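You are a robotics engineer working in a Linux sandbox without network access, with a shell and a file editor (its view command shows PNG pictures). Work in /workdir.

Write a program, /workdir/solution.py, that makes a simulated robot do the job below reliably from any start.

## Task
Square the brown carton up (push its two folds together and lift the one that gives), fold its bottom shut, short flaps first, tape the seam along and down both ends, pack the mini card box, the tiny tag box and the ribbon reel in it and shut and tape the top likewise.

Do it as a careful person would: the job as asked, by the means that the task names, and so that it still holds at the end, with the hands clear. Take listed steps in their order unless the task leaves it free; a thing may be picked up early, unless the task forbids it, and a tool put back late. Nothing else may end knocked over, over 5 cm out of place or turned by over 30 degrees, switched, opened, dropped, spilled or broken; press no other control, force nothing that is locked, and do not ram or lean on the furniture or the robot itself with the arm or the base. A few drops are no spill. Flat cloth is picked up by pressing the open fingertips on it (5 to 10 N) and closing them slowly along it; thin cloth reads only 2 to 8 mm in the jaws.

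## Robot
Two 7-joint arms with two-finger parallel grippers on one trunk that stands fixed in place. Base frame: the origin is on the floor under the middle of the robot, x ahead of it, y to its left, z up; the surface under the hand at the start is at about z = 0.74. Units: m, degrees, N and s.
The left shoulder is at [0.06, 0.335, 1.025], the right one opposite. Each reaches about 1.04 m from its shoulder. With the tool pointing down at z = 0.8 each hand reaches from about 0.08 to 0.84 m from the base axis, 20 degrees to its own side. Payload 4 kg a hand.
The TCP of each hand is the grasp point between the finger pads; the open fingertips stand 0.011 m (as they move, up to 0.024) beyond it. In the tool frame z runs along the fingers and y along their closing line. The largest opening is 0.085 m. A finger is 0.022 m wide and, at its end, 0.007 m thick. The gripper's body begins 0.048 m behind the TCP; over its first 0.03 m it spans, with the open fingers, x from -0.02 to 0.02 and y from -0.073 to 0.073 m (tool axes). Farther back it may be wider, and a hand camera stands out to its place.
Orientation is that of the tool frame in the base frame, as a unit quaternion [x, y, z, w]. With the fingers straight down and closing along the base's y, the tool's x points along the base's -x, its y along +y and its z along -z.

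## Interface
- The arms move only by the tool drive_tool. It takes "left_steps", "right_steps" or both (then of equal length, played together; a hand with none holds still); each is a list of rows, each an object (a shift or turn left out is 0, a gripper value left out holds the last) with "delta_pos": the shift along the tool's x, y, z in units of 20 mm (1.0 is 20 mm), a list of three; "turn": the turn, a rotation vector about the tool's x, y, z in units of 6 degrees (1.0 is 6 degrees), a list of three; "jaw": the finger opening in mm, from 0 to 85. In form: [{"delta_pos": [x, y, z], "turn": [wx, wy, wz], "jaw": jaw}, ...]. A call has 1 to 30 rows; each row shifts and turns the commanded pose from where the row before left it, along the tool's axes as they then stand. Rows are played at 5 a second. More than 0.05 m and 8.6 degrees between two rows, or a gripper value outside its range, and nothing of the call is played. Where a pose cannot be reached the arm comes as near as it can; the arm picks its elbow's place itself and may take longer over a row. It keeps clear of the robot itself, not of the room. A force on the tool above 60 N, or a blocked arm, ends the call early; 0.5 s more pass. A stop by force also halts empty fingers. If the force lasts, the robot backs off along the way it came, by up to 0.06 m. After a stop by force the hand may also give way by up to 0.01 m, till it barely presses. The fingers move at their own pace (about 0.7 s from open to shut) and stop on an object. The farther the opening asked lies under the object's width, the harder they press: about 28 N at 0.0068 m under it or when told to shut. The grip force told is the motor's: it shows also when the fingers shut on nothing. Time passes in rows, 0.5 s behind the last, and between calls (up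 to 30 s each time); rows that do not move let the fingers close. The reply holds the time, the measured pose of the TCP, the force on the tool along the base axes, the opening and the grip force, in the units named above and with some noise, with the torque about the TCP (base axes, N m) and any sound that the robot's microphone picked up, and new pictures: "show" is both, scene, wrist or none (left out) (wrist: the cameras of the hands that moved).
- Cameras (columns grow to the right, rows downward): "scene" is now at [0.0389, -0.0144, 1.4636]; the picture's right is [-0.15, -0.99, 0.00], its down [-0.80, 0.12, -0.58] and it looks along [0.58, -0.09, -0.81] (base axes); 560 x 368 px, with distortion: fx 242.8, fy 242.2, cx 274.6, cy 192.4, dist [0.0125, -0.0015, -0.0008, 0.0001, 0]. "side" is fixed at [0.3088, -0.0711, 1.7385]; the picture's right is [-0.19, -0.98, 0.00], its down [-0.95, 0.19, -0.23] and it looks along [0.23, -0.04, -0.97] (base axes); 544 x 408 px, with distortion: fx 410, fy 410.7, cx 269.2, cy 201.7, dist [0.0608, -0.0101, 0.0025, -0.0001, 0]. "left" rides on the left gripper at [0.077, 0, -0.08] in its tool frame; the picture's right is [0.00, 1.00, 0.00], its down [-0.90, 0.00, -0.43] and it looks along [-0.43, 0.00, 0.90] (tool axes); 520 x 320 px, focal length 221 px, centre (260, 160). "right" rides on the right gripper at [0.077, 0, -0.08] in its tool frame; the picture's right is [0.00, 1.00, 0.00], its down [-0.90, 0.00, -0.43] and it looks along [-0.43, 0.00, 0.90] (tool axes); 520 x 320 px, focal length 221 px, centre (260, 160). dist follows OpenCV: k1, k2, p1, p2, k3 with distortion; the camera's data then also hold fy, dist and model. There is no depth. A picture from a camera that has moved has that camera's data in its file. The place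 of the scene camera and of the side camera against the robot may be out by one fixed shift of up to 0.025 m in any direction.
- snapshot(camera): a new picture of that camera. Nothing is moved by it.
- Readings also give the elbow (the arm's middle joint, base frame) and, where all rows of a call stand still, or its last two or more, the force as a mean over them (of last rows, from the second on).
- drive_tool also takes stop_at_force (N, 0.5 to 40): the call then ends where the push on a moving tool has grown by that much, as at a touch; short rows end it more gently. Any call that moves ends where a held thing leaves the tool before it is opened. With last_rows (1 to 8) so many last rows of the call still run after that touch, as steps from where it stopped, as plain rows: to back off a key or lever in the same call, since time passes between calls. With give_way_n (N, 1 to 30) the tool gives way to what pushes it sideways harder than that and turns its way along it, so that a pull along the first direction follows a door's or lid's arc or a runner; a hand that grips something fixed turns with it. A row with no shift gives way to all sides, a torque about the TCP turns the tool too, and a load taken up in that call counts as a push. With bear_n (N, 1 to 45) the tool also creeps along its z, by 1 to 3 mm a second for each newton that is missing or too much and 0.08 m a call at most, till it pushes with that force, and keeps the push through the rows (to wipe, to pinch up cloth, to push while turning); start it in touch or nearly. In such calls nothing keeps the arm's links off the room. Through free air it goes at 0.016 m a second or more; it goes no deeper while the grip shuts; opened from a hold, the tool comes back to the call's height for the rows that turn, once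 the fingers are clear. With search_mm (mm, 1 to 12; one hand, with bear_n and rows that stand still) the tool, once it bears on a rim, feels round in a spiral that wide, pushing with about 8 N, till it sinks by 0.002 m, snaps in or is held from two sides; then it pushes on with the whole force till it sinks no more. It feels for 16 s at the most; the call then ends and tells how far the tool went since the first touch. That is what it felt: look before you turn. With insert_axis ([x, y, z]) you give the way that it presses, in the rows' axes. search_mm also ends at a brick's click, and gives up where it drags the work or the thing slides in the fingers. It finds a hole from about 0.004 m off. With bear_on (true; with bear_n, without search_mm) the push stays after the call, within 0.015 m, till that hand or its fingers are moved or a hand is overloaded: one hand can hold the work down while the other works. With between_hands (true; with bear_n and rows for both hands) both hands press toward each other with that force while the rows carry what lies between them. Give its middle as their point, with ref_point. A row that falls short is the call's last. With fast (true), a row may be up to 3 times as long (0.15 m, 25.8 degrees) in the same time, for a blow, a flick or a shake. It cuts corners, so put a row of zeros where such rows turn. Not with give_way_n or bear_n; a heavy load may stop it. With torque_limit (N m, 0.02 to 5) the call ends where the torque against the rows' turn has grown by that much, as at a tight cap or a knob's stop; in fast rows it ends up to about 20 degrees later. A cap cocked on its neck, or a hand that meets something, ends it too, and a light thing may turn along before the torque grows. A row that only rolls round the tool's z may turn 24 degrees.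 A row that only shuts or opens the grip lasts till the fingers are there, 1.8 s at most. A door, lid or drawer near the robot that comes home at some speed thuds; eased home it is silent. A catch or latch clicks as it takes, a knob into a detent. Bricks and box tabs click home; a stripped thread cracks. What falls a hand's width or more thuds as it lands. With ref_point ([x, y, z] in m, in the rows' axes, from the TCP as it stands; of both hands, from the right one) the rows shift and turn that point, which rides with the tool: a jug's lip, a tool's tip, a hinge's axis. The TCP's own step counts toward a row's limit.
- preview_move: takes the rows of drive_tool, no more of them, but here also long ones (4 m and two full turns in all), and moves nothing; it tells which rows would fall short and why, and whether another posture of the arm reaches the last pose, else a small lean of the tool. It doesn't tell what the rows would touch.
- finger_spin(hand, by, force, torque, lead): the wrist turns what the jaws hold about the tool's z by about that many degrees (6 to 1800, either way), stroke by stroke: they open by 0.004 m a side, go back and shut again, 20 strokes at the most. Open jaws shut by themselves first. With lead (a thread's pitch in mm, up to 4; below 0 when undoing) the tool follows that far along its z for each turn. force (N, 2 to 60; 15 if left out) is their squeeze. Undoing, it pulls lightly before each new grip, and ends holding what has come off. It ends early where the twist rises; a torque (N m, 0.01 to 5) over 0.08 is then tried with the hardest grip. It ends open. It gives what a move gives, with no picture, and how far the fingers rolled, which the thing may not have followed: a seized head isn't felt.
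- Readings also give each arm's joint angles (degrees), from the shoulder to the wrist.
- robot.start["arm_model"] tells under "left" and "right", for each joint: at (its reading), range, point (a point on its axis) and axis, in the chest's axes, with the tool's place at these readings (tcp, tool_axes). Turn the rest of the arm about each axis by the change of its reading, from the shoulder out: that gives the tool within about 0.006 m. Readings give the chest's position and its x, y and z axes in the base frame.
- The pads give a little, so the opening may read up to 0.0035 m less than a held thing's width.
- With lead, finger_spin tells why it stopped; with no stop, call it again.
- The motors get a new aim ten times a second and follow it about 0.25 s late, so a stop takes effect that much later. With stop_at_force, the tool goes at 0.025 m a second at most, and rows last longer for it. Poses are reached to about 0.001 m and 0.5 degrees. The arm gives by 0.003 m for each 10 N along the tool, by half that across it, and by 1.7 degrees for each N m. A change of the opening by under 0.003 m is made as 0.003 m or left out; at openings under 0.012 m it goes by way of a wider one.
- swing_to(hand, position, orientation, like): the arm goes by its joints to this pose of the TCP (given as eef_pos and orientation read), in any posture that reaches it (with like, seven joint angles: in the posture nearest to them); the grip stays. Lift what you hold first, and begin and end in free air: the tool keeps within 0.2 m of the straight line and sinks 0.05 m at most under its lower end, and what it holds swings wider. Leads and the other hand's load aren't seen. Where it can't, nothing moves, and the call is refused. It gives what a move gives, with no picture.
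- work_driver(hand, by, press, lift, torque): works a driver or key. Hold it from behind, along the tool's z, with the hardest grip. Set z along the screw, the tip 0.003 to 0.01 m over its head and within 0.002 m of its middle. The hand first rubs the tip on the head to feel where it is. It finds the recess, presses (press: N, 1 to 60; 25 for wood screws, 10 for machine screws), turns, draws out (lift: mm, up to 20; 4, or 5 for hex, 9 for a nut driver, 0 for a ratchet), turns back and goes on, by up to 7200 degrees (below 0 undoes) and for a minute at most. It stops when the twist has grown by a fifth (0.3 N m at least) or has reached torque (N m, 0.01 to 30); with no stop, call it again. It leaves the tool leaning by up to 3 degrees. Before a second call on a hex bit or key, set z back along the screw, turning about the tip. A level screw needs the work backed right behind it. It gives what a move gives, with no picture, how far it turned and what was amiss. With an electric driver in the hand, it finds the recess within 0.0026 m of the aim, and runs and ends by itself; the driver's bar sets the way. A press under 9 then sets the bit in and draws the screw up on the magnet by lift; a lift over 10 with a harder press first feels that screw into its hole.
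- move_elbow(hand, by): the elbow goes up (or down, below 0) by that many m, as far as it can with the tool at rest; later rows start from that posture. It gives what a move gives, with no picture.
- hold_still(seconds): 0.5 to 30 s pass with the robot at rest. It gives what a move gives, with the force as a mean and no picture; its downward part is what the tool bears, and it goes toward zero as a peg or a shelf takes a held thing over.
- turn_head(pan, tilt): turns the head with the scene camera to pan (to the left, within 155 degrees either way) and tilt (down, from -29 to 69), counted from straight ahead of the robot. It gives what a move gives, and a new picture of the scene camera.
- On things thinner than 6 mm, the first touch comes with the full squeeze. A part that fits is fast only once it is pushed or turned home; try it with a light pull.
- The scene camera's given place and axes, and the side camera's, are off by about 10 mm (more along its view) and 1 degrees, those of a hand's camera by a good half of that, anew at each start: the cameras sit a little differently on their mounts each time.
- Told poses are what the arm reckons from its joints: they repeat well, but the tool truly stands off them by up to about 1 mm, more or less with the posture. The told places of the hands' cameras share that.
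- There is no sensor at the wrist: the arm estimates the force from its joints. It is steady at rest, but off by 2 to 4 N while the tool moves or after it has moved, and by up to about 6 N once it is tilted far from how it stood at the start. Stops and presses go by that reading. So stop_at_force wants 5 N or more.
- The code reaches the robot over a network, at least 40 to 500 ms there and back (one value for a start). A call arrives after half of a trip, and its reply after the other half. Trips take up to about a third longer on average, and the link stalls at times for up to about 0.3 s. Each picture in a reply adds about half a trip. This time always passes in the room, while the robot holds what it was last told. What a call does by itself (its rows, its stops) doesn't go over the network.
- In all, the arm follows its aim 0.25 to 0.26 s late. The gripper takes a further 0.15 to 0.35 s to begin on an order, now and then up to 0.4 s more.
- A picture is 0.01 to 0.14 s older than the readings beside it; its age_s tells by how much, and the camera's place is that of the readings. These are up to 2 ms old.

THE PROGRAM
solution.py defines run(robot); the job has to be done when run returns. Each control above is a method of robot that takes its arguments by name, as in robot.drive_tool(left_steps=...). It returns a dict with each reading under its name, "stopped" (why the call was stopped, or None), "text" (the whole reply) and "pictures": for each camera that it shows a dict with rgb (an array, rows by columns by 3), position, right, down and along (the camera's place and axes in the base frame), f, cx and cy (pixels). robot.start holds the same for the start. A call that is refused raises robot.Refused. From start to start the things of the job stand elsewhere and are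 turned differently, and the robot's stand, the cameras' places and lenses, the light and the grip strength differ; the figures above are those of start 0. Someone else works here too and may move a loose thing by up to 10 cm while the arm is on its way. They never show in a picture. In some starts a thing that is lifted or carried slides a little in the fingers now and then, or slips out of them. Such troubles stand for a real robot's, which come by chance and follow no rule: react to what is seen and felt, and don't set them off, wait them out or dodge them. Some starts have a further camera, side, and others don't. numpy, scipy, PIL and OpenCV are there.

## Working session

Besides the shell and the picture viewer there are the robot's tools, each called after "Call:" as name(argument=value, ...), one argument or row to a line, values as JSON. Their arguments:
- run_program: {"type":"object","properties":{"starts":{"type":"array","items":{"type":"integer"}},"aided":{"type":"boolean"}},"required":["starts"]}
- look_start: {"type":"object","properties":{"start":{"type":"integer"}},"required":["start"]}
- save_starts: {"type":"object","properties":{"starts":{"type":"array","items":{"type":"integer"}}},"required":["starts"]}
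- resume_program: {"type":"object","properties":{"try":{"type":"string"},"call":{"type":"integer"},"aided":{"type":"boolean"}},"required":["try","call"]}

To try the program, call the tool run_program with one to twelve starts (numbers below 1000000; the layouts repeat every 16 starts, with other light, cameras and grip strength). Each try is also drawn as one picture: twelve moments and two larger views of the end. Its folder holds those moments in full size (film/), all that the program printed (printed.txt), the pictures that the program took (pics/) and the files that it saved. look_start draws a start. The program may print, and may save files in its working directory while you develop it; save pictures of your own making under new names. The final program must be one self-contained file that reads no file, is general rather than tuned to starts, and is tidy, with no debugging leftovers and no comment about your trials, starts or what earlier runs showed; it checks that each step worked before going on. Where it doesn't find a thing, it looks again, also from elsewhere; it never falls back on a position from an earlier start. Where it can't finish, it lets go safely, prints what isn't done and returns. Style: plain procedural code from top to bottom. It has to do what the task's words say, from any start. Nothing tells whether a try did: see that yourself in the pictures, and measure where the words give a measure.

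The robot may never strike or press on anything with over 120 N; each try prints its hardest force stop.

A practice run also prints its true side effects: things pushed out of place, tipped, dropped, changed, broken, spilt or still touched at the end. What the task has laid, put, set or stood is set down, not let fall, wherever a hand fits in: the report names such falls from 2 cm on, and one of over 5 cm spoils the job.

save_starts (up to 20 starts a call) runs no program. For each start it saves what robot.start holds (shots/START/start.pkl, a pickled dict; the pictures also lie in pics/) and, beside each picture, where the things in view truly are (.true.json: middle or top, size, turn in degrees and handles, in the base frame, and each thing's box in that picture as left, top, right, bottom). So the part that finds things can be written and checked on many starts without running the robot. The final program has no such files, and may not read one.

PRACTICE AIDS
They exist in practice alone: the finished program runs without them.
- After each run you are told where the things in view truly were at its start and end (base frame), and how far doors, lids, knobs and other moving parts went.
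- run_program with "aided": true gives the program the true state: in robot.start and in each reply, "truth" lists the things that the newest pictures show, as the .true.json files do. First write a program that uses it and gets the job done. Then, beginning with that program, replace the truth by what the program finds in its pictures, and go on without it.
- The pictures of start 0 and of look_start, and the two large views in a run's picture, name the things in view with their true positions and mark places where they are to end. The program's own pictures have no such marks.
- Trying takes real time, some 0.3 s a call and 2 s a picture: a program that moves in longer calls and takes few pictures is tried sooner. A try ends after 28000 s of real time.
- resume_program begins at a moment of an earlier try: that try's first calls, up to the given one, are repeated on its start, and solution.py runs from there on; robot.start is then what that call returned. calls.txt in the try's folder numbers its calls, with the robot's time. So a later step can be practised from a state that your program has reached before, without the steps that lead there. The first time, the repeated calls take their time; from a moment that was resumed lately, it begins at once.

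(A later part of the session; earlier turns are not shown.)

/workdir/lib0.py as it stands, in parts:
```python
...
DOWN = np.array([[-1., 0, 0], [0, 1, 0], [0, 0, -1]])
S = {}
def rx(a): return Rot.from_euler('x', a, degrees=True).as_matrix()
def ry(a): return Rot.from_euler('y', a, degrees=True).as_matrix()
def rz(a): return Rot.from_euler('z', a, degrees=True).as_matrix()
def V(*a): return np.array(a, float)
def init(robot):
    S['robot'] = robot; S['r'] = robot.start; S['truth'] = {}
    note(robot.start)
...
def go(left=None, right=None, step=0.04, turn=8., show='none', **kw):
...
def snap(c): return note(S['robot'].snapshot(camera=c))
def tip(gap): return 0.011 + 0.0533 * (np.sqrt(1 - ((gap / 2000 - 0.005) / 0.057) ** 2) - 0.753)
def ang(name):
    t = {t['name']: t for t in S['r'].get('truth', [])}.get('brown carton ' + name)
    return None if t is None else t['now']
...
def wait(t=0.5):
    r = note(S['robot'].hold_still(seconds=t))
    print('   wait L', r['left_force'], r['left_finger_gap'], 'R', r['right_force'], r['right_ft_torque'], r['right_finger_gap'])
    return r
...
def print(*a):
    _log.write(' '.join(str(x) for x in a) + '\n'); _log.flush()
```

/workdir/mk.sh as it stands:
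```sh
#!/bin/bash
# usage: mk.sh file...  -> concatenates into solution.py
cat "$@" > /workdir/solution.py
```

View /workdir/tmp/a.png

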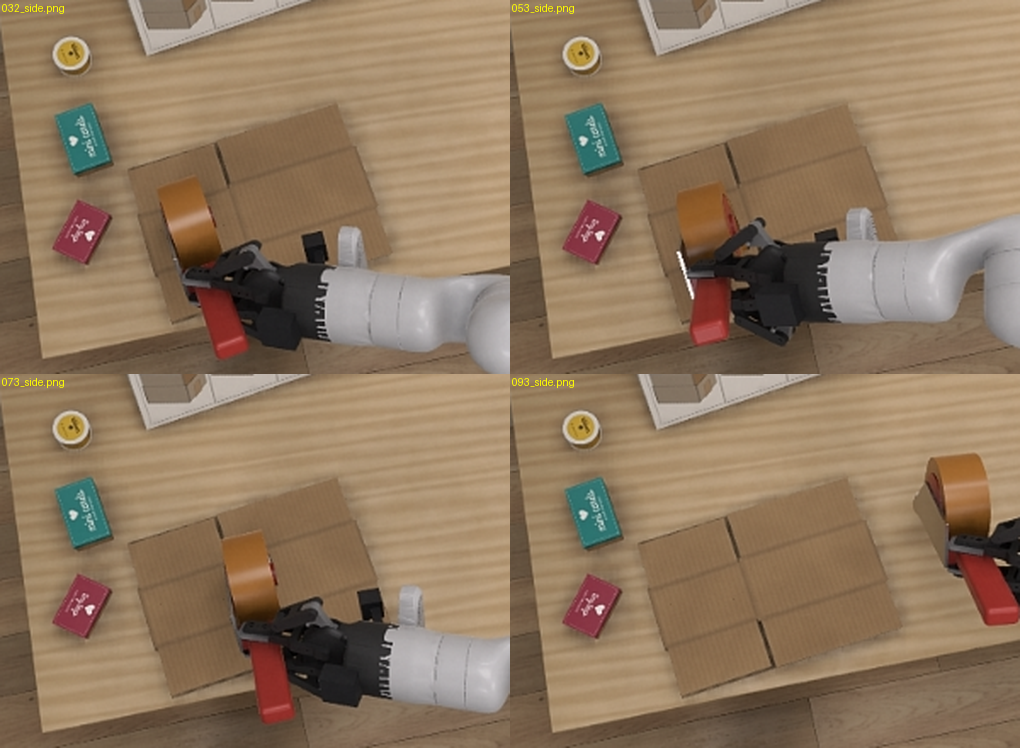

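```bash
cd /workdir; R=$(ls -d runs/* | tail -1); grep -E '^ t' $R/log.txt | awk 'NR%5==2' | cut -c1-110
```

```text
 t24.4 right [ 0.3807 -0.0605  0.9813] err [ 3.9 -3.4 45.3] 1.8 F [1.4, 2.3, -4.0] gap 0.022
 t30.3 right [ 0.3808 -0.059   0.9678] err [ 4.  -1.9 48.8] 1.4 F [1.7, 4.5, -3.9] gap 0.022
 t37.4 right [ 0.3832 -0.0578  0.9462] err [36.4  2.9 36.9] 1.9 F [2.0, 2.8, -4.0] gap 0.022
 t45.5 right [ 0.6713 -0.0217  0.9553] err [-36.   -3.4  47.6] 8.6 F [1.3, 2.7, -4.4] gap 0.022
 t50.2 right [ 0.6733 -0.0218  0.9447] err [-34.   -3.5  49.5] 7.6 F [1.7, 1.6, -3.6] gap 0.022
 t62.0 right [ 0.4297 -0.0512  0.9347] err [-0.3  0.1  1.2] 0.5 F [3.2, 4.0, 9.0] gap 0.0237
 t70.0 right [ 0.3869 -0.1142  0.9551] err [ -5.1 102.8 106.9] 30.5 F [1.6, 4.6, -4.2] gap 0.022
 t73.7 right [ 0.3892 -0.1189  0.9514] err [ -2.8  98.1 115.7] 29.3 F [1.3, 1.8, -5.1] gap 0.022
 t79.1 right [ 0.3898 -0.1229  0.9472] err [117.8 109.1 115.5] 28.3 F [1.3, 1.9, -4.7] gap 0.022
 t85.8 right [ 0.547  -0.355   0.9247] err [0.5 0.2 0.7] 0.6 F [1.1, 2.5, -3.2] gap 0.022
 t89.6 right [ 0.5471 -0.3553  0.9121] err [ 0.6 -0.1  0.6] 0.5 F [2.5, 3.1, -3.4] gap 0.022
 t98.9 right [ 0.4367 -0.3545  0.9694] err [0.2 0.7 0.4] 0.1 F [0.8, 2.2, -3.9] gap 0.022
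```

```bash
cd /workdir
cat > sq.py <<'E'

def square(over=(130,)):
    Z = V(0, 0, 1)
    c = S['truth']['brown carton']; yaw = c['yaw']
    X = rz(yaw)[:, 0]
    O = V(*c['centre'][:2], 0.74) - 0.095 * X
    def L(x, t, z=None):
        R = rz(yaw + 180) @ ry(t) @ DOWN
        z = 0.0012 + 0.022 * np.sin(np.radians(t)) if z is None else z
        return (O + x * X + z * Z - R[:, 2] * tip(50) - R[:, 0] * 0.011, R, 50)
    def Rh(x, z, t):
        R = rz(yaw - 90) @ rx(t) @ DOWN
        out = R[:, 1] * np.sign(R[:, 1] @ X)
        return (O + x * X + z * Z - R[:, 2] * tip(40) - out * 0.02, R, 40)
    def st(s):
        r = S['r']
        print('>>', s, 'FL', r['left_force'], 'FR', r['right_force'], ang('left wall'), S['truth']['brown carton']['centre'], S['truth']['brown carton']['tilt'], S['truth']['brown carton']['yaw'])
    sg = -np.sign((rz(yaw - 90) @ rx(10) @ DOWN)[:, 2] @ X)
    H = lambda x, z, t: Rh(x, z, sg * t)
    go(left=[L(-0.01, 6, 0.2), L(-0.01, 6, 0.12)], right=[(H(0.34, 0.2, 0)[0], rz(-90) @ DOWN), H(0.34, 0.12, 20)])
    go(left=[L(-0.01, 6, 0.02)], right=[H(0.34, 0.02, 20)])
    go(left=[L(-0.006, 6), L(0.005, 6)], right=[H(0.335, 0.008, 20), H(0.321, 0.008, 20)], step=0.004, show='scene'); st('sq')
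    def arc(th, b, d1, t, pre=0.0, press=0.0):
        a = np.radians(th); r = 0.135 - d1 - press
        return H(b + 0.19 + r * np.cos(a) + 0.0035 * np.sin(a) - pre, 0.0035 + r * np.sin(a) - 0.0035 * np.cos(a), t)
    for x, z in [(0.319, 0.012), (0.316, 0.02), (0.315, 0.03)]:
        go(right=[H(x, z, 20)], step=0.005); st('x %.3f' % x)
    for th, t, d1, tl in [(20, 30, 0.007, 6), (30, 40, 0.012, 6), (45, 45, 0.018, 12), (60, 45, 0.02, 25), (75, 45, 0.022, 40), (90, 45, 0.023, 55)]:
        b = 0.135 * (1 - np.cos(np.radians(th)))
        zl = 0.0012 + 0.022 * np.sin(np.radians(tl)) - 0.0035
        xl = b + min(0, (zl * np.cos(np.radians(th)) - 0.0035) / np.sin(np.radians(th))) * (th > 50)
        go(left=[L(xl + 0.002, tl)], right=[arc(th, b, d1, t)], step=0.008, turn=5); st('th %d' % th)
    snap('scene')
    go(right=[arc(92, b, 0.0248, 45, press=0.003)], step=0.004); st('press')
    go(left=[L(b - 0.03, 55), L(b - 0.06, 50, 0.1), L(b - 0.15, 20, 0.22)]); st('left off')
    def vee(th, press=0.002):
        t = 45 - (th - 90) / 2; a = np.radians(th)
        return arc(th, b, (0.04 * np.sin(np.radians(t)) - 0.0035 * (1 + np.cos(a))) / np.sin(a), t, press=press)
    for top in over:
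        go(right=[vee(th) for th in np.arange(100, top + 1, 10)], step=0.008, turn=5); st('over %d' % top)
        go(right=[vee(th, -0.001) for th in np.arange(top - 10, 59, -10)], step=0.008, turn=5); st('back')
        wait(2); st('back')
        snap('scene')
        if top != over[-1]: go(right=[vee(th, 0) for th in (70, 80, 90)], step=0.008, turn=5); st('90')
E
cat > e5.py <<'E'

def run(robot):
    init(robot)
    square((120, 140, 160))
E
./mk.sh lib0.py sq.py e5.py
```

```text
(no output)
```

Call:
run_program(
  starts=[0],
  aided=true,
)

```text
start 0: the program ran to its end; ended at 65 s after 29 calls; force stops 0; side effects: none; picture: runs/011_start0/film.png
truly, at the start (base frame, m): brown carton middle [0.481, -0.077, 0.742], turned -83.0 degrees; mini card box middle [0.633, 0.079, 0.756], turned 9.0 degrees; brown carton inside top [0.442, -0.082, 0.811], turned -83.0 degrees; tiny tag box middle [0.503, 0.1, 0.754], turned 144.0 degrees; ribbon reel middle [0.764, 0.078, 0.753], turned -167.0 degrees; brown carton back top flap middle [0.576, -0.202, 0.75], turned to 0.0 degrees (shut 90.0, open 0.0); brown carton back wall middle [0.497, -0.211, 0.75], turned to 178.0 degrees (shut 90.0, open 0.0); brown carton back bottom flap middle [0.417, -0.221, 0.75], turned to 0.0 degrees (shut 90.0, open 0.0); red tape gun middle [0.538, -0.52, 0.769], turned 5.0 degrees; brown carton front top flap middle [0.56, -0.068, 0.742], turned to 0.0 degrees (shut 90.0, open 0.0); brown carton left top flap middle [0.553, -0.041, 0.748], turned to 0.0 degrees (shut 90.0, open 0.0); brown carton left wall middle [0.478, -0.05, 0.748], turned to 2.0 degrees (shut 90.0, open 0.0); brown carton front bottom flap middle [0.401, -0.087, 0.742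], turned to 0.0 degrees (shut 90.0, open 0.0); carton leaflet middle [0.878, -0.221, 0.873], turned -81.0 degrees; brown carton left bottom flap middle [0.402, -0.059, 0.748], turned to 0.0 degrees (shut 90.0, open 0.0)
truly, at the end (base frame, m): brown carton middle [0.479, -0.075, 0.742], turned -83.0 degrees; mini card box middle [0.633, 0.079, 0.756], turned 9.0 degrees; brown carton inside top [0.439, -0.08, 0.811], turned -83.0 degrees; tiny tag box middle [0.417, 0.082, 0.754], turned 161.0 degrees; ribbon reel middle [0.764, 0.078, 0.753], turned -167.0 degrees; brown carton right wall middle [0.497, -0.231, 0.77], turned to 24.3 degrees (shut 90.0, open 0.0); red tape gun middle [0.538, -0.52, 0.769], turned 5.0 degrees; brown carton right top flap middle [0.573, -0.222, 0.77], turned to -0.0 degrees (shut 90.0, open 0.0); brown carton back wall middle [0.493, -0.197, 0.801], turned to 155.7 degrees (shut 90.0, open 0.0); brown carton right bottom flap middle [0.422, -0.24, 0.77], turned to 0.0 degrees (shut 90.0, open 0.0); brown carton back top flap middle [0.573, -0.187, 0.801], turned to 0.0 degrees (shut 90.0, open 0.0); brown carton back bottom flap middle [0.414, -0.207, 0.801], turned to 0.0 degrees (shut 90.0, open 0.0); brown carton left wall middle [0.474, -0.041, 0.773], turned to 24.3 degrees (shut 90.0, open 0.0); brown carton left top flap middle [0.55, -0.032, 0.773], turned to 0.0 degrees (shut 90.0, open 0.0); brown carton left bottom flap middle [0.399, -0.05, 0.773], turned to 0.0 degrees (shut 90.0, open 0.0); brown carton front top flap middle [0.558, -0.065, 0.742], turned to 0.1 degrees (shut 90.0, open 0.0)
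truly, parts that move: brown carton back top flap turns from 90 (shut) to 0 (open) degrees: 0 at the start, 0 to 0 on the way, 0 at the end; brown carton back wall turns from 90 (shut) to 0 (open) degrees: 178 at the start, 80.9 to 178 on the way, 155.7 at the end; brown carton back bottom flap turns from 90 (shut) to 0 (open) degrees: 0 at the start, 0 to 0 on the way, 0 at the end; brown carton front top flap turns from 90 (shut) to 0 (open) degrees: 0 at the start, 0 to 0.1 on the way, 0.1 at the end; brown carton left top flap turns from 90 (shut) to 0 (open) degrees: 0 at the start, 0 to 0 on the way, 0 at the end; brown carton left wall turns from 90 (shut) to 0 (open) degrees: 2 at the start, 2 to 99.1 on the way, 24.3 at the end; brown carton front bottom flap turns from 90 (shut) to 0 (open) degrees: 0 at the start, 0 to 0.6 on the way, 0.6 at the end; brown carton left bottom flap turns from 90 (shut) to 0 (open) degrees: 0 at the start, 0 to 0 on the way, 0 at the end
```

```bash
cd /workdir; R=$(ls -d runs/* | tail -1); grep -E '>>|GUN|STOP' $R/log.txt | cut -c1-150
```

```text
>> sq FL [-0.7, 4.9, 2.6] FR [0.5, -2.8, -1.2] 2.0 [0.481, -0.078, 0.742] 0 -83.0
>> x 0.319 FL [-0.7, 6.4, 3.0] FR [1.5, -7.8, -0.5] 2.0 [0.481, -0.076, 0.743] 1 -83.0
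>> x 0.316 FL [-0.9, 8.7, 4.4] FR [2.6, -11.4, -0.7] 2.0 [0.481, -0.074, 0.745] 2 -83.0
>> x 0.315 FL [-1.5, 10.1, 4.9] FR [2.2, -11.8, 0.2] 11.4 [0.481, -0.073, 0.742] 0 -83.0
>> th 20 FL [-1.7, 17.3, 5.1] FR [2.6, -13.6, 3.1] 17.6 [0.482, -0.083, 0.742] 0 -83.0
>> th 30 FL [-2.5, 27.5, 6.3] FR [4.1, -20.4, 8.8] 26.7 [0.483, -0.091, 0.742] 0 -83.0
>> th 45 FL [-3.1, 23.2, 4.3] FR [4.9, -16.0, 24.6] 57.6 [0.489, -0.12, 0.743] 1 -84.0
STOPPED stopped in row 3 (right hand): the held thing left the tool; the commanded pose is now the measured one
>> th 60 FL [0.7, -1.3, 2.7] FR [0.6, -0.5, 0.6] 65.5 [0.488, -0.151, 0.745] 1 -83.0
>> th 75 FL [2.6, 2.4, 0.4] FR [0.2, -1.4, 1.9] 78.0 [0.491, -0.181, 0.748] 3 -82.0
>> th 90 FL [-0.4, 3.1, 0.0] FR [1.5, 0.0, 1.8] 95.4 [0.496, -0.212, 0.751] 5 -82.0
STOPPED stopped in row 2 (right hand): the held thing left the tool; the commanded pose is now the measured one
>> press FL [0.0, 1.8, 0.7] FR [1.5, 1.6, 2.9] 99.1 [0.496, -0.212, 0.75] 5 -82.0
>> left off FL [0.0, -1.5, 2.6] FR [0.2, 2.7, 0.9] 58.0 [0.485, -0.138, 0.742] 0 -82.0
>> over 120 FL [-0.5, -1.2, 3.2] FR [0.9, 0.9, 0.6] 52.7 [0.479, -0.079, 0.742] 0 -83.0
>> back FL [0.1, -1.2, 2.4] FR [1.3, 2.7, 1.0] 44.8 [0.479, -0.079, 0.742] 0 -83.0
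>> back FL [0.1, -1.2, 2.4] FR [1.2, 2.5, 0.7] 44.8 [0.479, -0.079, 0.742] 0 -83.0
>> 90 FL [0.4, -0.5, 2.5] FR [1.5, 3.4, 0.4] 44.8 [0.479, -0.079, 0.742] 0 -83.0
>> over 140 FL [1.0, -0.7, 2.6] FR [0.3, 1.1, -0.1] 31.3 [0.479, -0.076, 0.742] 0 -83.0
>> back FL [0.7, -0.6, 2.5] FR [0.5, 3.3, 0.4] 31.3 [0.479, -0.076, 0.742] 0 -83.0
>> back FL [1.0, -0.8, 2.5] FR [0.7, 3.5, 0.4] 31.3 [0.479, -0.076, 0.742] 0 -83.0
>> 90 FL [1.1, -1.7, 2.0] FR [0.8, 1.3, -0.1] 31.3 [0.479, -0.076, 0.742] 0 -83.0
>> over 160 FL [1.1, -1.7, 2.0] FR [0.4, 0.3, 0.0] 16.2 [0.479, -0.075, 0.742] 0 -83.0
>> back FL [0.3, -1.5, 2.2] FR [1.1, 3.4, -0.4] 24.3 [0.479, -0.075, 0.742] 0 -83.0
>> back FL [0.4, -1.7, 2.2] FR [1.2, 3.5, -0.2] 24.3 [0.479, -0.075, 0.742] 0 -83.0
```

```bash
cd /workdir
cat > sq.py <<'E'

def square(over=(130,)):
    Z = V(0, 0, 1)
    c = S['truth']['brown carton']; yaw = c['yaw']
    X = rz(yaw)[:, 0]
    O = V(*c['centre'][:2], 0.74) - 0.095 * X
    def L(x, t, z=None):
        R = rz(yaw) @ ry(-t) @ DOWN
        z = 0.0012 + 0.022 * np.sin(np.radians(t)) if z is None else z
        return (O + x * X + z * Z - R[:, 2] * tip(50) + R[:, 0] * 0.011, R, 50)
    def H(x, z, t=8):
        R = rz(yaw) @ ry(t) @ DOWN
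        return (O + x * X + z * Z - R[:, 2] * tip(50) - R[:, 0] * 0.011, R, 50)
    def st(s):
        r = S['r']
        print('>>', s, 'FL', r['left_force'], 'FR', r['right_force'], ang('left wall'), S['truth']['brown carton']['centre'], S['truth']['brown carton']['tilt'], S['truth']['brown carton']['yaw'])
    p = L(-0.01, 6, 0.2)[0]
    go(left=[(p, rz(140) @ DOWN), L(-0.01, 6, 0.12)], right=[H(0.34, 0.2), H(0.34, 0.12)])
    go(left=[L(-0.01, 6, 0.02)], right=[H(0.34, 0.02)])
    go(left=[L(-0.006, 6), L(0.0015, 6)], right=[H(0.335, 0.008), H(0.321, 0.008)], step=0.004, show='scene'); st('sq')
    def arc(th, b, pre, t=8):
        a = np.radians(th); r = 0.135 - pre
        return H(b + 0.19 + r * np.cos(a), 0.0035 + r * np.sin(a), t)
    for th, pre in [(4, 0.006), (8, 0.007), (12, 0.007)]:
        go(right=[arc(th, 0, pre)], step=0.005); st('th %d' % th)
    for th, tl in [(20, 6), (30, 6), (45, 6), (60, 10), (70, 16), (80, 20), (90, 22)]:
        b = 0.135 * (1 - np.cos(np.radians(th)))
        xl = b - 0.003 * np.sin(np.radians(th)) * (1 if th < 60 else 0.7)
        go(left=[L(xl + 0.0015, tl)], right=[arc(th, b, 0.005 if th < 50 else 0.003)], step=0.008, turn=5); st('th %d' % th)
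    snap('scene')
    go(left=[L(b - 0.03, 22), L(b - 0.06, 20, 0.1), L(b - 0.2, 20, 0.22)]); st('left off')
    for top in over:
        for th in np.arange(100, top + 1, 10):
            go(right=[arc(th, b, 0.002 if th < 115 else 0, 0)], step=0.008, turn=5); st('over %d' % th)
        go(right=[arc(th, b, -0.004, 0) for th in np.arange(top - 10, 49, -10)], step=0.008, turn=5); st('back')
        wait(2); st('back')
        snap('scene')
E
cat > e5.py <<'E'

def run(robot):
    init(robot)
    square((150,))
E
./mk.sh lib0.py sq.py e5.py
```

```text
(no output)
```

Call:
run_program(
  starts=[0],
  aided=true,
)

```text
start 0: the program ran to its end; ended at 48 s after 26 calls; force stops 1, the hardest at 66 N; side effects: carton back is still touched; picture: runs/012_start0/film.png
truly, at the start (base frame, m): brown carton middle [0.481, -0.077, 0.742], turned -83.0 degrees; mini card box middle [0.633, 0.079, 0.756], turned 9.0 degrees; brown carton inside top [0.442, -0.082, 0.811], turned -83.0 degrees; tiny tag box middle [0.503, 0.1, 0.754], turned 144.0 degrees; ribbon reel middle [0.764, 0.078, 0.753], turned -167.0 degrees; brown carton back top flap middle [0.576, -0.202, 0.75], turned to 0.0 degrees (shut 90.0, open 0.0); brown carton back wall middle [0.497, -0.211, 0.75], turned to 178.0 degrees (shut 90.0, open 0.0); brown carton back bottom flap middle [0.417, -0.221, 0.75], turned to 0.0 degrees (shut 90.0, open 0.0); red tape gun middle [0.538, -0.52, 0.769], turned 5.0 degrees; brown carton front top flap middle [0.56, -0.068, 0.742], turned to 0.0 degrees (shut 90.0, open 0.0); brown carton left top flap middle [0.553, -0.041, 0.748], turned to 0.0 degrees (shut 90.0, open 0.0); brown carton left wall middle [0.478, -0.05,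 0.748], turned to 2.0 degrees (shut 90.0, open 0.0); brown carton front bottom flap middle [0.401, -0.087, 0.742], turned to 0.0 degrees (shut 90.0, open 0.0); carton leaflet middle [0.878, -0.221, 0.873], turned -81.0 degrees; brown carton left bottom flap middle [0.402, -0.059, 0.748], turned to 0.0 degrees (shut 90.0, open 0.0)
truly, at the end (base frame, m): brown carton middle [0.489, -0.217, 0.751], turned -80.0 degrees; mini card box middle [0.633, 0.079, 0.756], turned 9.0 degrees; brown carton inside top [0.451, -0.231, 0.82], turned -80.0 degrees; tiny tag box middle [0.503, 0.1, 0.754], turned 144.0 degrees; ribbon reel middle [0.764, 0.078, 0.753], turned -167.0 degrees; brown carton back wall middle [0.505, -0.308, 0.853], turned to 127.5 degrees (shut 90.0, open 0.0); brown carton right bottom flap middle [0.438, -0.37, 0.792], turned to -0.0 degrees (shut 90.0, open 0.0); brown carton back bottom flap middle [0.426, -0.322, 0.853], turned to 0.0 degrees (shut 90.0, open 0.0); brown carton back top flap middle [0.584, -0.294, 0.853], turned to 0.0 degrees (shut 90.0, open 0.0); red tape gun middle [0.538, -0.52, 0.769], turned 5.0 degrees; brown carton front bottom flap middle [0.41, -0.231, 0.751], turned to 0.4 degrees (shut 90.0, open 0.0); brown carton front top flap middle [0.568, -0.204, 0.751], turned to 0.4 degrees (shut 90.0, open 0.0); brown carton left wall middle [0.48, -0.168, 0.812], turned to 52.5 degrees (shut 90.0, open 0.0); brown carton left bottom flap middle [0.405, -0.181, 0.812], turned to 0.0 degrees (shut 90.0, open 0.0); brown carton left top flap middle [0.555, -0.155, 0.812], turned to 0.0 degrees (shut 90.0, open 0.0); carton leaflet middle [0.878, -0.221, 0.873], turned -81.0 degrees
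truly, parts that move: brown carton back top flap turns from 90 (shut) to 0 (open) degrees: 0 at the start, 0 to 0 on the way, 0 at the end; brown carton back wall turns from 90 (shut) to 0 (open) degrees: 178 at the start, 45 to 178 on the way, 127.5 at the end; brown carton back bottom flap turns from 90 (shut) to 0 (open) degrees: 0 at the start, 0 to 0 on the way, 0 at the end; brown carton front top flap turns from 90 (shut) to 0 (open) degrees: 0 at the start, 0 to 0.4 on the way, 0.4 at the end; brown carton left top flap turns from 90 (shut) to 0 (open) degrees: 0 at the start, 0 to 0 on the way, 0 at the end; brown carton left wall turns from 90 (shut) to 0 (open) degrees: 2 at the start, 2 to 135.1 on the way, 52.5 at the end; brown carton front bottom flap turns from 90 (shut) to 0 (open) degrees: 0 at the start, 0 to 0.4 on the way, 0.4 at the end; brown carton left bottom flap turns from 90 (shut) to 0 (open) degrees: 0 at the start, 0 to 0 on the way, 0 at the end
```

```bash
cd /workdir; R=$(ls -d runs/* | tail -1); grep -E '>>|GUN|STOP' $R/log.txt | cut -c1-150
```

```text
>> sq FL [-1.4, 1.1, 5.4] FR [1.1, -3.8, -0.6] 2.0 [0.481, -0.076, 0.742] 0 -83.0
>> th 4 FL [-1.6, 3.6, 5.6] FR [2.4, -7.6, 0.4] 2.0 [0.48, -0.074, 0.743] 1 -84.0
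>> th 8 FL [-1.2, 5.9, 5.6] FR [2.5, -9.9, -1.1] 2.0 [0.48, -0.072, 0.746] 2 -83.0
>> th 12 FL [-1.8, 8.0, 6.3] FR [3.5, -12.2, 0.3] 11.2 [0.48, -0.071, 0.742] 0 -83.0
>> th 20 FL [-3.1, 17.7, 6.5] FR [4.1, -12.8, 2.8] 19.6 [0.482, -0.082, 0.742] 0 -84.0
>> th 30 FL [-3.9, 20.9, 5.9] FR [5.0, -15.6, 7.7] 29.6 [0.484, -0.092, 0.742] 0 -83.0
>> th 45 FL [-4.1, 22.8, 3.2] FR [6.0, -16.5, 12.7] 45.4 [0.486, -0.114, 0.742] 0 -83.0
>> th 60 FL [-7.1, 23.4, 0.0] FR [5.1, -12.5, 21.5] 62.5 [0.49, -0.145, 0.742] 1 -83.0
>> th 70 FL [-5.0, 19.5, 1.8] FR [5.1, -9.5, 28.3] 73.5 [0.493, -0.167, 0.744] 1 -83.0
>> th 80 FL [-4.7, 16.5, 0.5] FR [4.1, -5.1, 32.6] 85.8 [0.495, -0.191, 0.746] 3 -83.0
>> th 90 FL [-5.5, 18.4, 2.8] FR [4.3, -5.9, 38.4] 93.4 [0.498, -0.212, 0.746] 3 -84.0
>> left off FL [0.8, -2.9, 3.1] FR [4.0, 0.2, 38.1] 92.4 [0.497, -0.212, 0.742] 0 -83.0
>> over 100 FL [1.0, -2.3, 3.5] FR [4.1, 8.1, 35.4] 103.2 [0.497, -0.213, 0.742] 0 -83.0
>> over 110 FL [0.9, -2.3, 3.5] FR [5.2, 12.7, 35.8] 112.6 [0.497, -0.213, 0.742] 0 -83.0
STOPPED stopped in row 3 (right hand): the held thing left the tool; the commanded pose is now the measured one
>> over 120 FL [0.8, -3.5, 3.3] FR [0.7, 0.9, 0.7] 134.3 [0.49, -0.259, 0.742] 0 -85.0
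>> over 130 FL [0.9, -3.6, 3.3] FR [0.5, 1.2, 0.4] 132.9 [0.496, -0.222, 0.742] 0 -78.0
>> over 140 FL [1.1, -3.7, 3.3] FR [-0.5, -7.3, 23.0] 135.1 [0.498, -0.213, 0.742] 0 -78.0
STOPPED stopped in row 5 (right hand): the force on the tool passed its limit at 66 N (the readings are from after the stop); the commanded pose is no
>> over 150 FL [1.7, -2.3, 2.7] FR [0.3, 1.4, 5.7] 135.0 [0.497, -0.211, 0.742] 0 -78.0
>> back FL [2.0, -2.2, 2.6] FR [0.2, 1.5, -0.9] 52.5 [0.489, -0.217, 0.751] 6 -80.0
>> back FL [2.0, -2.2, 2.6] FR [0.4, 1.5, -0.7] 52.5 [0.489, -0.217, 0.751] 5 -80.0
```

```bash
cd /workdir; ls; cat lib0.py; cat kin.py
```

```text
e1.py
e2.py
e3.py
e4.py
e5.py
gun0.py
k1.py
kin.py
lib0.py
mk.sh
mont.py
pics
runs
shots
solution.py
sq.py
start0
summ.py
tmp
vt.py
import numpy as np, cv2
from scipy.spatial.transform import Rotation as Rot
np.set_printoptions(precision=4, suppress=True, linewidth=160)
DOWN = np.array([[-1., 0, 0], [0, 1, 0], [0, 0, -1]])
S = {}
def rx(a): return Rot.from_euler('x', a, degrees=True).as_matrix()
def ry(a): return Rot.from_euler('y', a, degrees=True).as_matrix()
def rz(a): return Rot.from_euler('z', a, degrees=True).as_matrix()
def V(*a): return np.array(a, float)
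def init(robot):
    S['robot'] = robot; S['r'] = robot.start; S['truth'] = {}
    note(robot.start)
def note(r):
    S['r'] = {**S['r'], **r}
    for t in r.get('truth', []) or []: S['truth'][t['name']] = t
    return r
def pose(h):
    r = S['r']
    return np.array(r[h + '_eef_pos'], float), Rot.from_quat(r[h + '_orientation']).as_matrix()
def rows_for(p, R, way, counts):
    rows = []
    for w, n in zip(way, counts):
        q, Q = w[0], w[1]
        rv = Rot.from_matrix(R.T @ Q).as_rotvec() / n
        d = (q - p) / n
        for i in range(n):
            row = {'delta_pos': (R.T @ d / 0.02).tolist(), 'turn': (np.degrees(rv) / 6).tolist()}
            if len(w) > 2 and w[2] is not None: row['jaw'] = float(w[2])
            rows.append(row)
            R = R @ Rot.from_rotvec(rv).as_matrix()
        p = q
    return rows
def counts_for(p, R, way, step, turn):
    c = []
    for w in way:
        a = np.degrees(Rot.from_matrix(R.T @ w[1]).magnitude())
        c.append(max(1, int(np.ceil(np.linalg.norm(w[0] - p) / step - 1e-6)), int(np.ceil(a / turn - 1e-6))))
        p, R = w[0], w[1]
    return c
def go(left=None, right=None, step=0.04, turn=8., show='none', **kw):
    ways = {h: w for h, w in (('left', left), ('right', right)) if w is not None}
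    cs = np.max([counts_for(*pose(h), w, step, turn) for h, w in ways.items()], axis=0)
    rows = {h: rows_for(*pose(h), w, cs) for h, w in ways.items()}
    n = int(sum(cs))
    for i in range(0, n, 30):
        r = note(S['robot'].drive_tool(**{h + '_steps': v[i:i + 30] for h, v in rows.items()}, show=show if i + 30 >= n else 'none', **kw))
        if r['stopped']: print('STOPPED', r['stopped']); break
    for h, w in ways.items():
        p, R = pose(h)
        print(' t%.1f' % r['time'], h, p, 'err', np.round((p - w[-1][0]) * 1000, 1), '%.1f' % np.degrees(Rot.from_matrix(R.T @ w[-1][1]).magnitude()), 'F', r[h + '_force'], 'gap', r[h + '_finger_gap'], *(['q', np.round(r[h + '_joint angles']).astype(int).tolist()] if S.get('q') else []))
    return r
def snap(c): return note(S['robot'].snapshot(camera=c))
def tip(gap): return 0.011 + 0.0533 * (np.sqrt(1 - ((gap / 2000 - 0.005) / 0.057) ** 2) - 0.753)
def ang(name):
    t = {t['name']: t for t in S['r'].get('truth', [])}.get('brown carton ' + name)
    return None if t is None else t['now']
def tr():
    T = {t['name']: t for t in S['r'].get('truth', [])}
    s = ''
    for n, t in T.items():
        if 'now' in t: s += ' %s=%.0f' % (''.join(w[0] for w in n.split()[2:]), t['now'])
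    for n in ('brown carton', 'red tape gun'):
        if n in T: s += ' | %s %s y%.0f t%.0f' % (n[:5], T[n]['centre'], T[n]['yaw'], T[n]['tilt'])
    print('   TRUTH', s)
def wait(t=0.5):
    r = note(S['robot'].hold_still(seconds=t))
    print('   wait L', r['left_force'], r['left_finger_gap'], 'R', r['right_force'], r['right_ft_torque'], r['right_finger_gap'])
    return r
_log = open('log.txt', 'w')
def print(*a):
    _log.write(' '.join(str(x) for x in a) + '\n'); _log.flush()

def fk(h, q):
    m = S['model'][h]
    R, t, pts, axs = np.eye(3), np.zeros(3), [], []
    for a, c, d in zip(m['axis'], m['point'], np.radians(np.asarray(q) - m['at'])):
        pts.append(R @ c + t); axs.append(R @ a)
        K = np.array([[0, -a[2], a[1]], [a[2], 0, -a[0]], [-a[1], a[0], 0]])
        Q = np.eye(3) + np.sin(d) * K + (1 - np.cos(d)) * K @ K
        t = t + R @ (c - Q @ c); R = R @ Q
    return R @ m['tcp'] + t, R @ m['tool'], np.array(pts), np.array(axs)
def load_model(start):
    S['model'] = {}
    ch = np.array(start['chest position'])
    for h, m in start['arm_model'].items():
        ax = np.array(m['axis'], float)
        S['model'][h] = dict(at=np.array(m['at']), axis=ax / np.linalg.norm(ax, axis=1)[:, None], point=np.array(m['point']) + ch,
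            tcp=np.array(m['tcp']) + ch, tool=Rot.from_matrix(np.array(m['tool_axes']).T).as_matrix(), lo=np.array(m['range'])[:, 0], hi=np.array(m['range'])[:, 1])
def ik(h, p, R, q0, pull=0.0, iters=60):
    m = S['model'][h]; q = np.array(q0, float)
    mid, half = (m['lo'] + m['hi']) / 2, (m['hi'] - m['lo']) / 2
    for i in range(iters):
        c, C, pts, axs = fk(h, q)
        e = np.r_[p - c, 0.3 * Rot.from_matrix(R @ C.T).as_rotvec()]
        J = np.vstack([np.cross(axs, c - pts).T, 0.3 * axs.T])
        Ji = J.T @ np.linalg.inv(J @ J.T + 1e-4 * np.eye(6))
        dq = Ji @ e
        if pull and i < iters - 8:
            dq += (np.eye(7) - Ji @ J) @ (-pull * ((q - mid) / half) ** 5 * 100 / half)
        elif np.linalg.norm(e) < 2e-4: break
        q = np.clip(q + np.degrees(dq) * min(1, 0.4 / max(1e-9, np.abs(dq).max())), m['lo'], m['hi'])
    return q, np.linalg.norm(e), min(np.minimum(q - m['lo'], m['hi'] - q))
```

```bash
cd /workdir; cat sq.py; cat e5.py; cat gun0.py; cat mk.sh; cat mont.py; cat vt.py; cat summ.py; ls runs
```

```text
def square(over=(130,)):
    Z = V(0, 0, 1)
    c = S['truth']['brown carton']; yaw = c['yaw']
    X = rz(yaw)[:, 0]
    O = V(*c['centre'][:2], 0.74) - 0.095 * X
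    def L(x, t, z=None):
        R = rz(yaw) @ ry(-t) @ DOWN
        z = 0.0012 + 0.022 * np.sin(np.radians(t)) if z is None else z
        return (O + x * X + z * Z - R[:, 2] * tip(50) + R[:, 0] * 0.011, R, 50)
    def H(x, z, t=8):
        R = rz(yaw) @ ry(t) @ DOWN
        return (O + x * X + z * Z - R[:, 2] * tip(50) - R[:, 0] * 0.011, R, 50)
    def st(s):
        r = S['r']
        print('>>', s, 'FL', r['left_force'], 'FR', r['right_force'], ang('left wall'), S['truth']['brown carton']['centre'], S['truth']['brown carton']['tilt'], S['truth']['brown carton']['yaw'])
    p = L(-0.01, 6, 0.2)[0]
    go(left=[(p, rz(140) @ DOWN), L(-0.01, 6, 0.12)], right=[H(0.34, 0.2), H(0.34, 0.12)])
    go(left=[L(-0.01, 6, 0.02)], right=[H(0.34, 0.02)])
    go(left=[L(-0.006, 6), L(0.0015, 6)], right=[H(0.335, 0.008), H(0.321, 0.008)], step=0.004, show='scene'); st('sq')
    def arc(th, b, pre, t=8):
        a = np.radians(th); r = 0.135 - pre
        return H(b + 0.19 + r * np.cos(a), 0.0035 + r * np.sin(a), t)
    for th, pre in [(4, 0.006), (8, 0.007), (12, 0.007)]:
        go(right=[arc(th, 0, pre)], step=0.005); st('th %d' % th)
    for th, tl in [(20, 6), (30, 6), (45, 6), (60, 10), (70, 16), (80, 20), (90, 22)]:
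        b = 0.135 * (1 - np.cos(np.radians(th)))
        xl = b - 0.003 * np.sin(np.radians(th)) * (1 if th < 60 else 0.7)
        go(left=[L(xl + 0.0015, tl)], right=[arc(th, b, 0.005 if th < 50 else 0.003)], step=0.008, turn=5); st('th %d' % th)
    snap('scene')
    go(left=[L(b - 0.03, 22), L(b - 0.06, 20, 0.1), L(b - 0.2, 20, 0.22)]); st('left off')
    for top in over:
        for th in np.arange(100, top + 1, 10):
            go(right=[arc(th, b, 0.002 if th < 115 else 0, 0)], step=0.008, turn=5); st('over %d' % th)
        go(right=[arc(th, b, -0.004, 0) for th in np.arange(top - 10, 49, -10)], step=0.008, turn=5); st('back')
        wait(2); st('back')
        snap('scene')

def run(robot):
    init(robot)
    square((150,))

ROLLER = V(0.1415, -0.0505, 0)
def gun_grasp(u=-0.04, tau=0):
    # tool pose in the gun frame with origin at the roller
    return V(u, -0.017, 0.003) - ROLLER, rz(180) @ ry(tau) @ DOWN
def gun_pose(p, travel, phi):
    X = rz(travel)[:, 0]; Z = V(0, 0, 1)
    c, s = np.cos(np.radians(phi)), np.sin(np.radians(phi))
    u = -Z * c + X * s; v = -X * c - Z * s
    G = np.column_stack([u, v, np.cross(u, v)])
    return (p + G @ S['gp'], G @ S['gR'])
def pick_gun(u=-0.04, tau=0):
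    g = S['truth']['red tape gun']; G = rz(g['yaw'])
    S['gp'], S['gR'] = gun_grasp(u, tau)
    p = V(*g['centre']) + G @ (ROLLER + S['gp']); R = G @ S['gR']
    up = V(0, 0, 1)
    go(right=[(p + 0.2 * up, rz(-90) @ DOWN, 45), (p + 0.1 * up, R), (p, R)])
    go(right=[(p, R, 0)]); wait(0.5)
    go(right=[(p + 0.05 * up, R)], step=0.01, show='wrist'); tr()
    return p, R
def gun_true():
    from scipy.optimize import least_squares
    g = S['truth']['red tape gun']; p, R = pose('right')
    c = V(*g['centre']); hd = V(*g['handles'][0])
    def res(x):
        G = R @ Rot.from_rotvec(x).as_matrix() @ gun_grasp(0, 30)[1].T
        return np.r_[(G @ V(-0.0928, -0.017, 0) - (hd - c)) / 0.0005, (np.degrees(np.arccos(G[2, 2])) - g['tilt']) / 0.4,
            ((np.degrees(np.arctan2(G[1, 0], G[0, 0])) - g['yaw'] + 180) % 360 - 180) / 0.4 * np.hypot(G[0, 0], G[1, 0])]
    s = least_squares(res, np.zeros(3))
    G = R @ Rot.from_rotvec(s.x).as_matrix() @ gun_grasp(0, 30)[1].T
    roller = c + G @ ROLLER
    gp, gR = G.T @ (p - roller), G.T @ R
    print('   GUN roller', roller, 'tcp in gun', gp + ROLLER, 'rot', Rot.from_matrix(gR @ (rz(180) @ DOWN).T).as_rotvec(degrees=True).round(1), 'res %.1f' % s.cost)
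    return gp, gR
#!/bin/bash
# usage: mk.sh file...  -> concatenates into solution.py
cat "$@" > /workdir/solution.py
import sys
from PIL import Image, ImageDraw
# usage: mont.py out cols scale files...
out,cols,sc=sys.argv[1],int(sys.argv[2]),float(sys.argv[3]); fs=sys.argv[4:]
ims=[]
for f in fs:
    crop=None
    if '@' in f: f,c=f.split('@'); crop=tuple(map(int,c.split(',')))
    im=Image.open(f).convert('RGB')
    if crop: im=im.crop(crop)
    im=im.resize((int(im.width*sc),int(im.height*sc)),Image.LANCZOS)
    ImageDraw.Draw(im).text((2,2),f.split('/')[-1],fill=(255,255,0)); ims.append(im)
w=max(i.width for i in ims); h=max(i.height for i in ims)
M=Image.new('RGB',(w*cols,h*((len(ims)+cols-1)//cols)))
for k,im in enumerate(ims): M.paste(im,((k%cols)*w,(k//cols)*h))
M.save(out)
import json, numpy as np, cv2
np.set_printoptions(precision=4, suppress=True, linewidth=160)
def load(f):
    j=json.load(open(f.replace('.png','.json')))
    j={k:(np.array(v) if isinstance(v,list) else v) for k,v in j.items()}
    j['rgb']=cv2.imread(f)[:,:,::-1].copy()
    return j
def project(c,P):
    P=np.asarray(P,float); d=P-c['position']
    z=d@c['along']; x=d@c['right']/z; y=d@c['down']/z
    if 'dist' in c:
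        k1,k2,p1,p2,k3=c['dist']; r2=x*x+y*y; s=1+k1*r2+k2*r2**2+k3*r2**3
        x,y=x*s+2*p1*x*y+p2*(r2+2*x*x), y*s+p1*(r2+2*y*y)+2*p2*x*y
    return np.stack([c['cx']+c['f']*x, c['cy']+c.get('fy',c['f'])*y],-1)
def ray(c,u,v):
    if 'dist' in c:
        K=np.array([[c['f'],0,c['cx']],[0,c.get('fy',c['f']),c['cy']],[0,0,1]])
        x,y=cv2.undistortPoints(np.array([[[u,v]]],float),K,np.array(c['dist'],float))[0,0]
    else: x,y=(u-c['cx'])/c['f'],(v-c['cy'])/c['f']
    return c['along']+x*c['right']+y*c['down']
def onz(c,u,v,z):
    d=ray(c,u,v); return c['position']+d*(z-c['position'][2])/d[2]
def ortho(c,o,ex,ey,w,h,res,grid=0.01):
    # o: centre; ex right, ey up
    xs=(np.arange(int(w/res))+.5)*res-w/2; ys=h/2-(np.arange(int(h/res))+.5)*res
    P=np.asarray(o)+xs[None,:,None]*np.asarray(ex)+ys[:,None,None]*np.asarray(ey)
    uv=(project(c,P)-0.5).astype(np.float32)
    im=cv2.remap(c['rgb'],uv[...,0],uv[...,1],cv2.INTER_CUBIC)
    if grid:
        for x in np.arange(-round(w/2/grid),round(w/2/grid)+1):
            for y in np.arange(-round(h/2/grid),round(h/2/grid)+1):
                cv2.circle(im,(int((x*grid+w/2)/res),int((h/2-y*grid)/res)),2 if x%5==0 and y%5==0 else 1,(0,255,255) if x or y else (0,255,0),-1)
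    return im
def save(f,im): cv2.imwrite(f,im[:,:,::-1])
import pickle, json, glob
for s in range(16):
    th={}
    for c in ['scene','side','left','right']:
        try: j=json.load(open(f'shots/{s}/pics/000_{c}.true.json'))
        except Exception as e: continue
        for t in j['things']: th[t['name']]=t
    d=pickle.load(open(f'shots/{s}/start.pkl','rb'))
    print('---',s,list(d['pictures']),d['left_eef_pos'],d['right_eef_pos'],d['head pan, tilt'],d['chest position'])
    for n,t in sorted(th.items()):
        if 'flap' in n or 'wall' in n: continue
        print('  ',n,t.get('centre',t.get('top')),t.get('size'),t.get('yaw'),t.get('handles',''))
    print('  ',sorted(n[13:] for n in th if 'flap' in n or 'wall' in n), th.get('brown carton left wall',{}).get('now'))
002_start0
003_start0
004_start0
005_start0
006_start0
007_start0
008_start0
009_start0
010_start0
011_start0
012_start0
```

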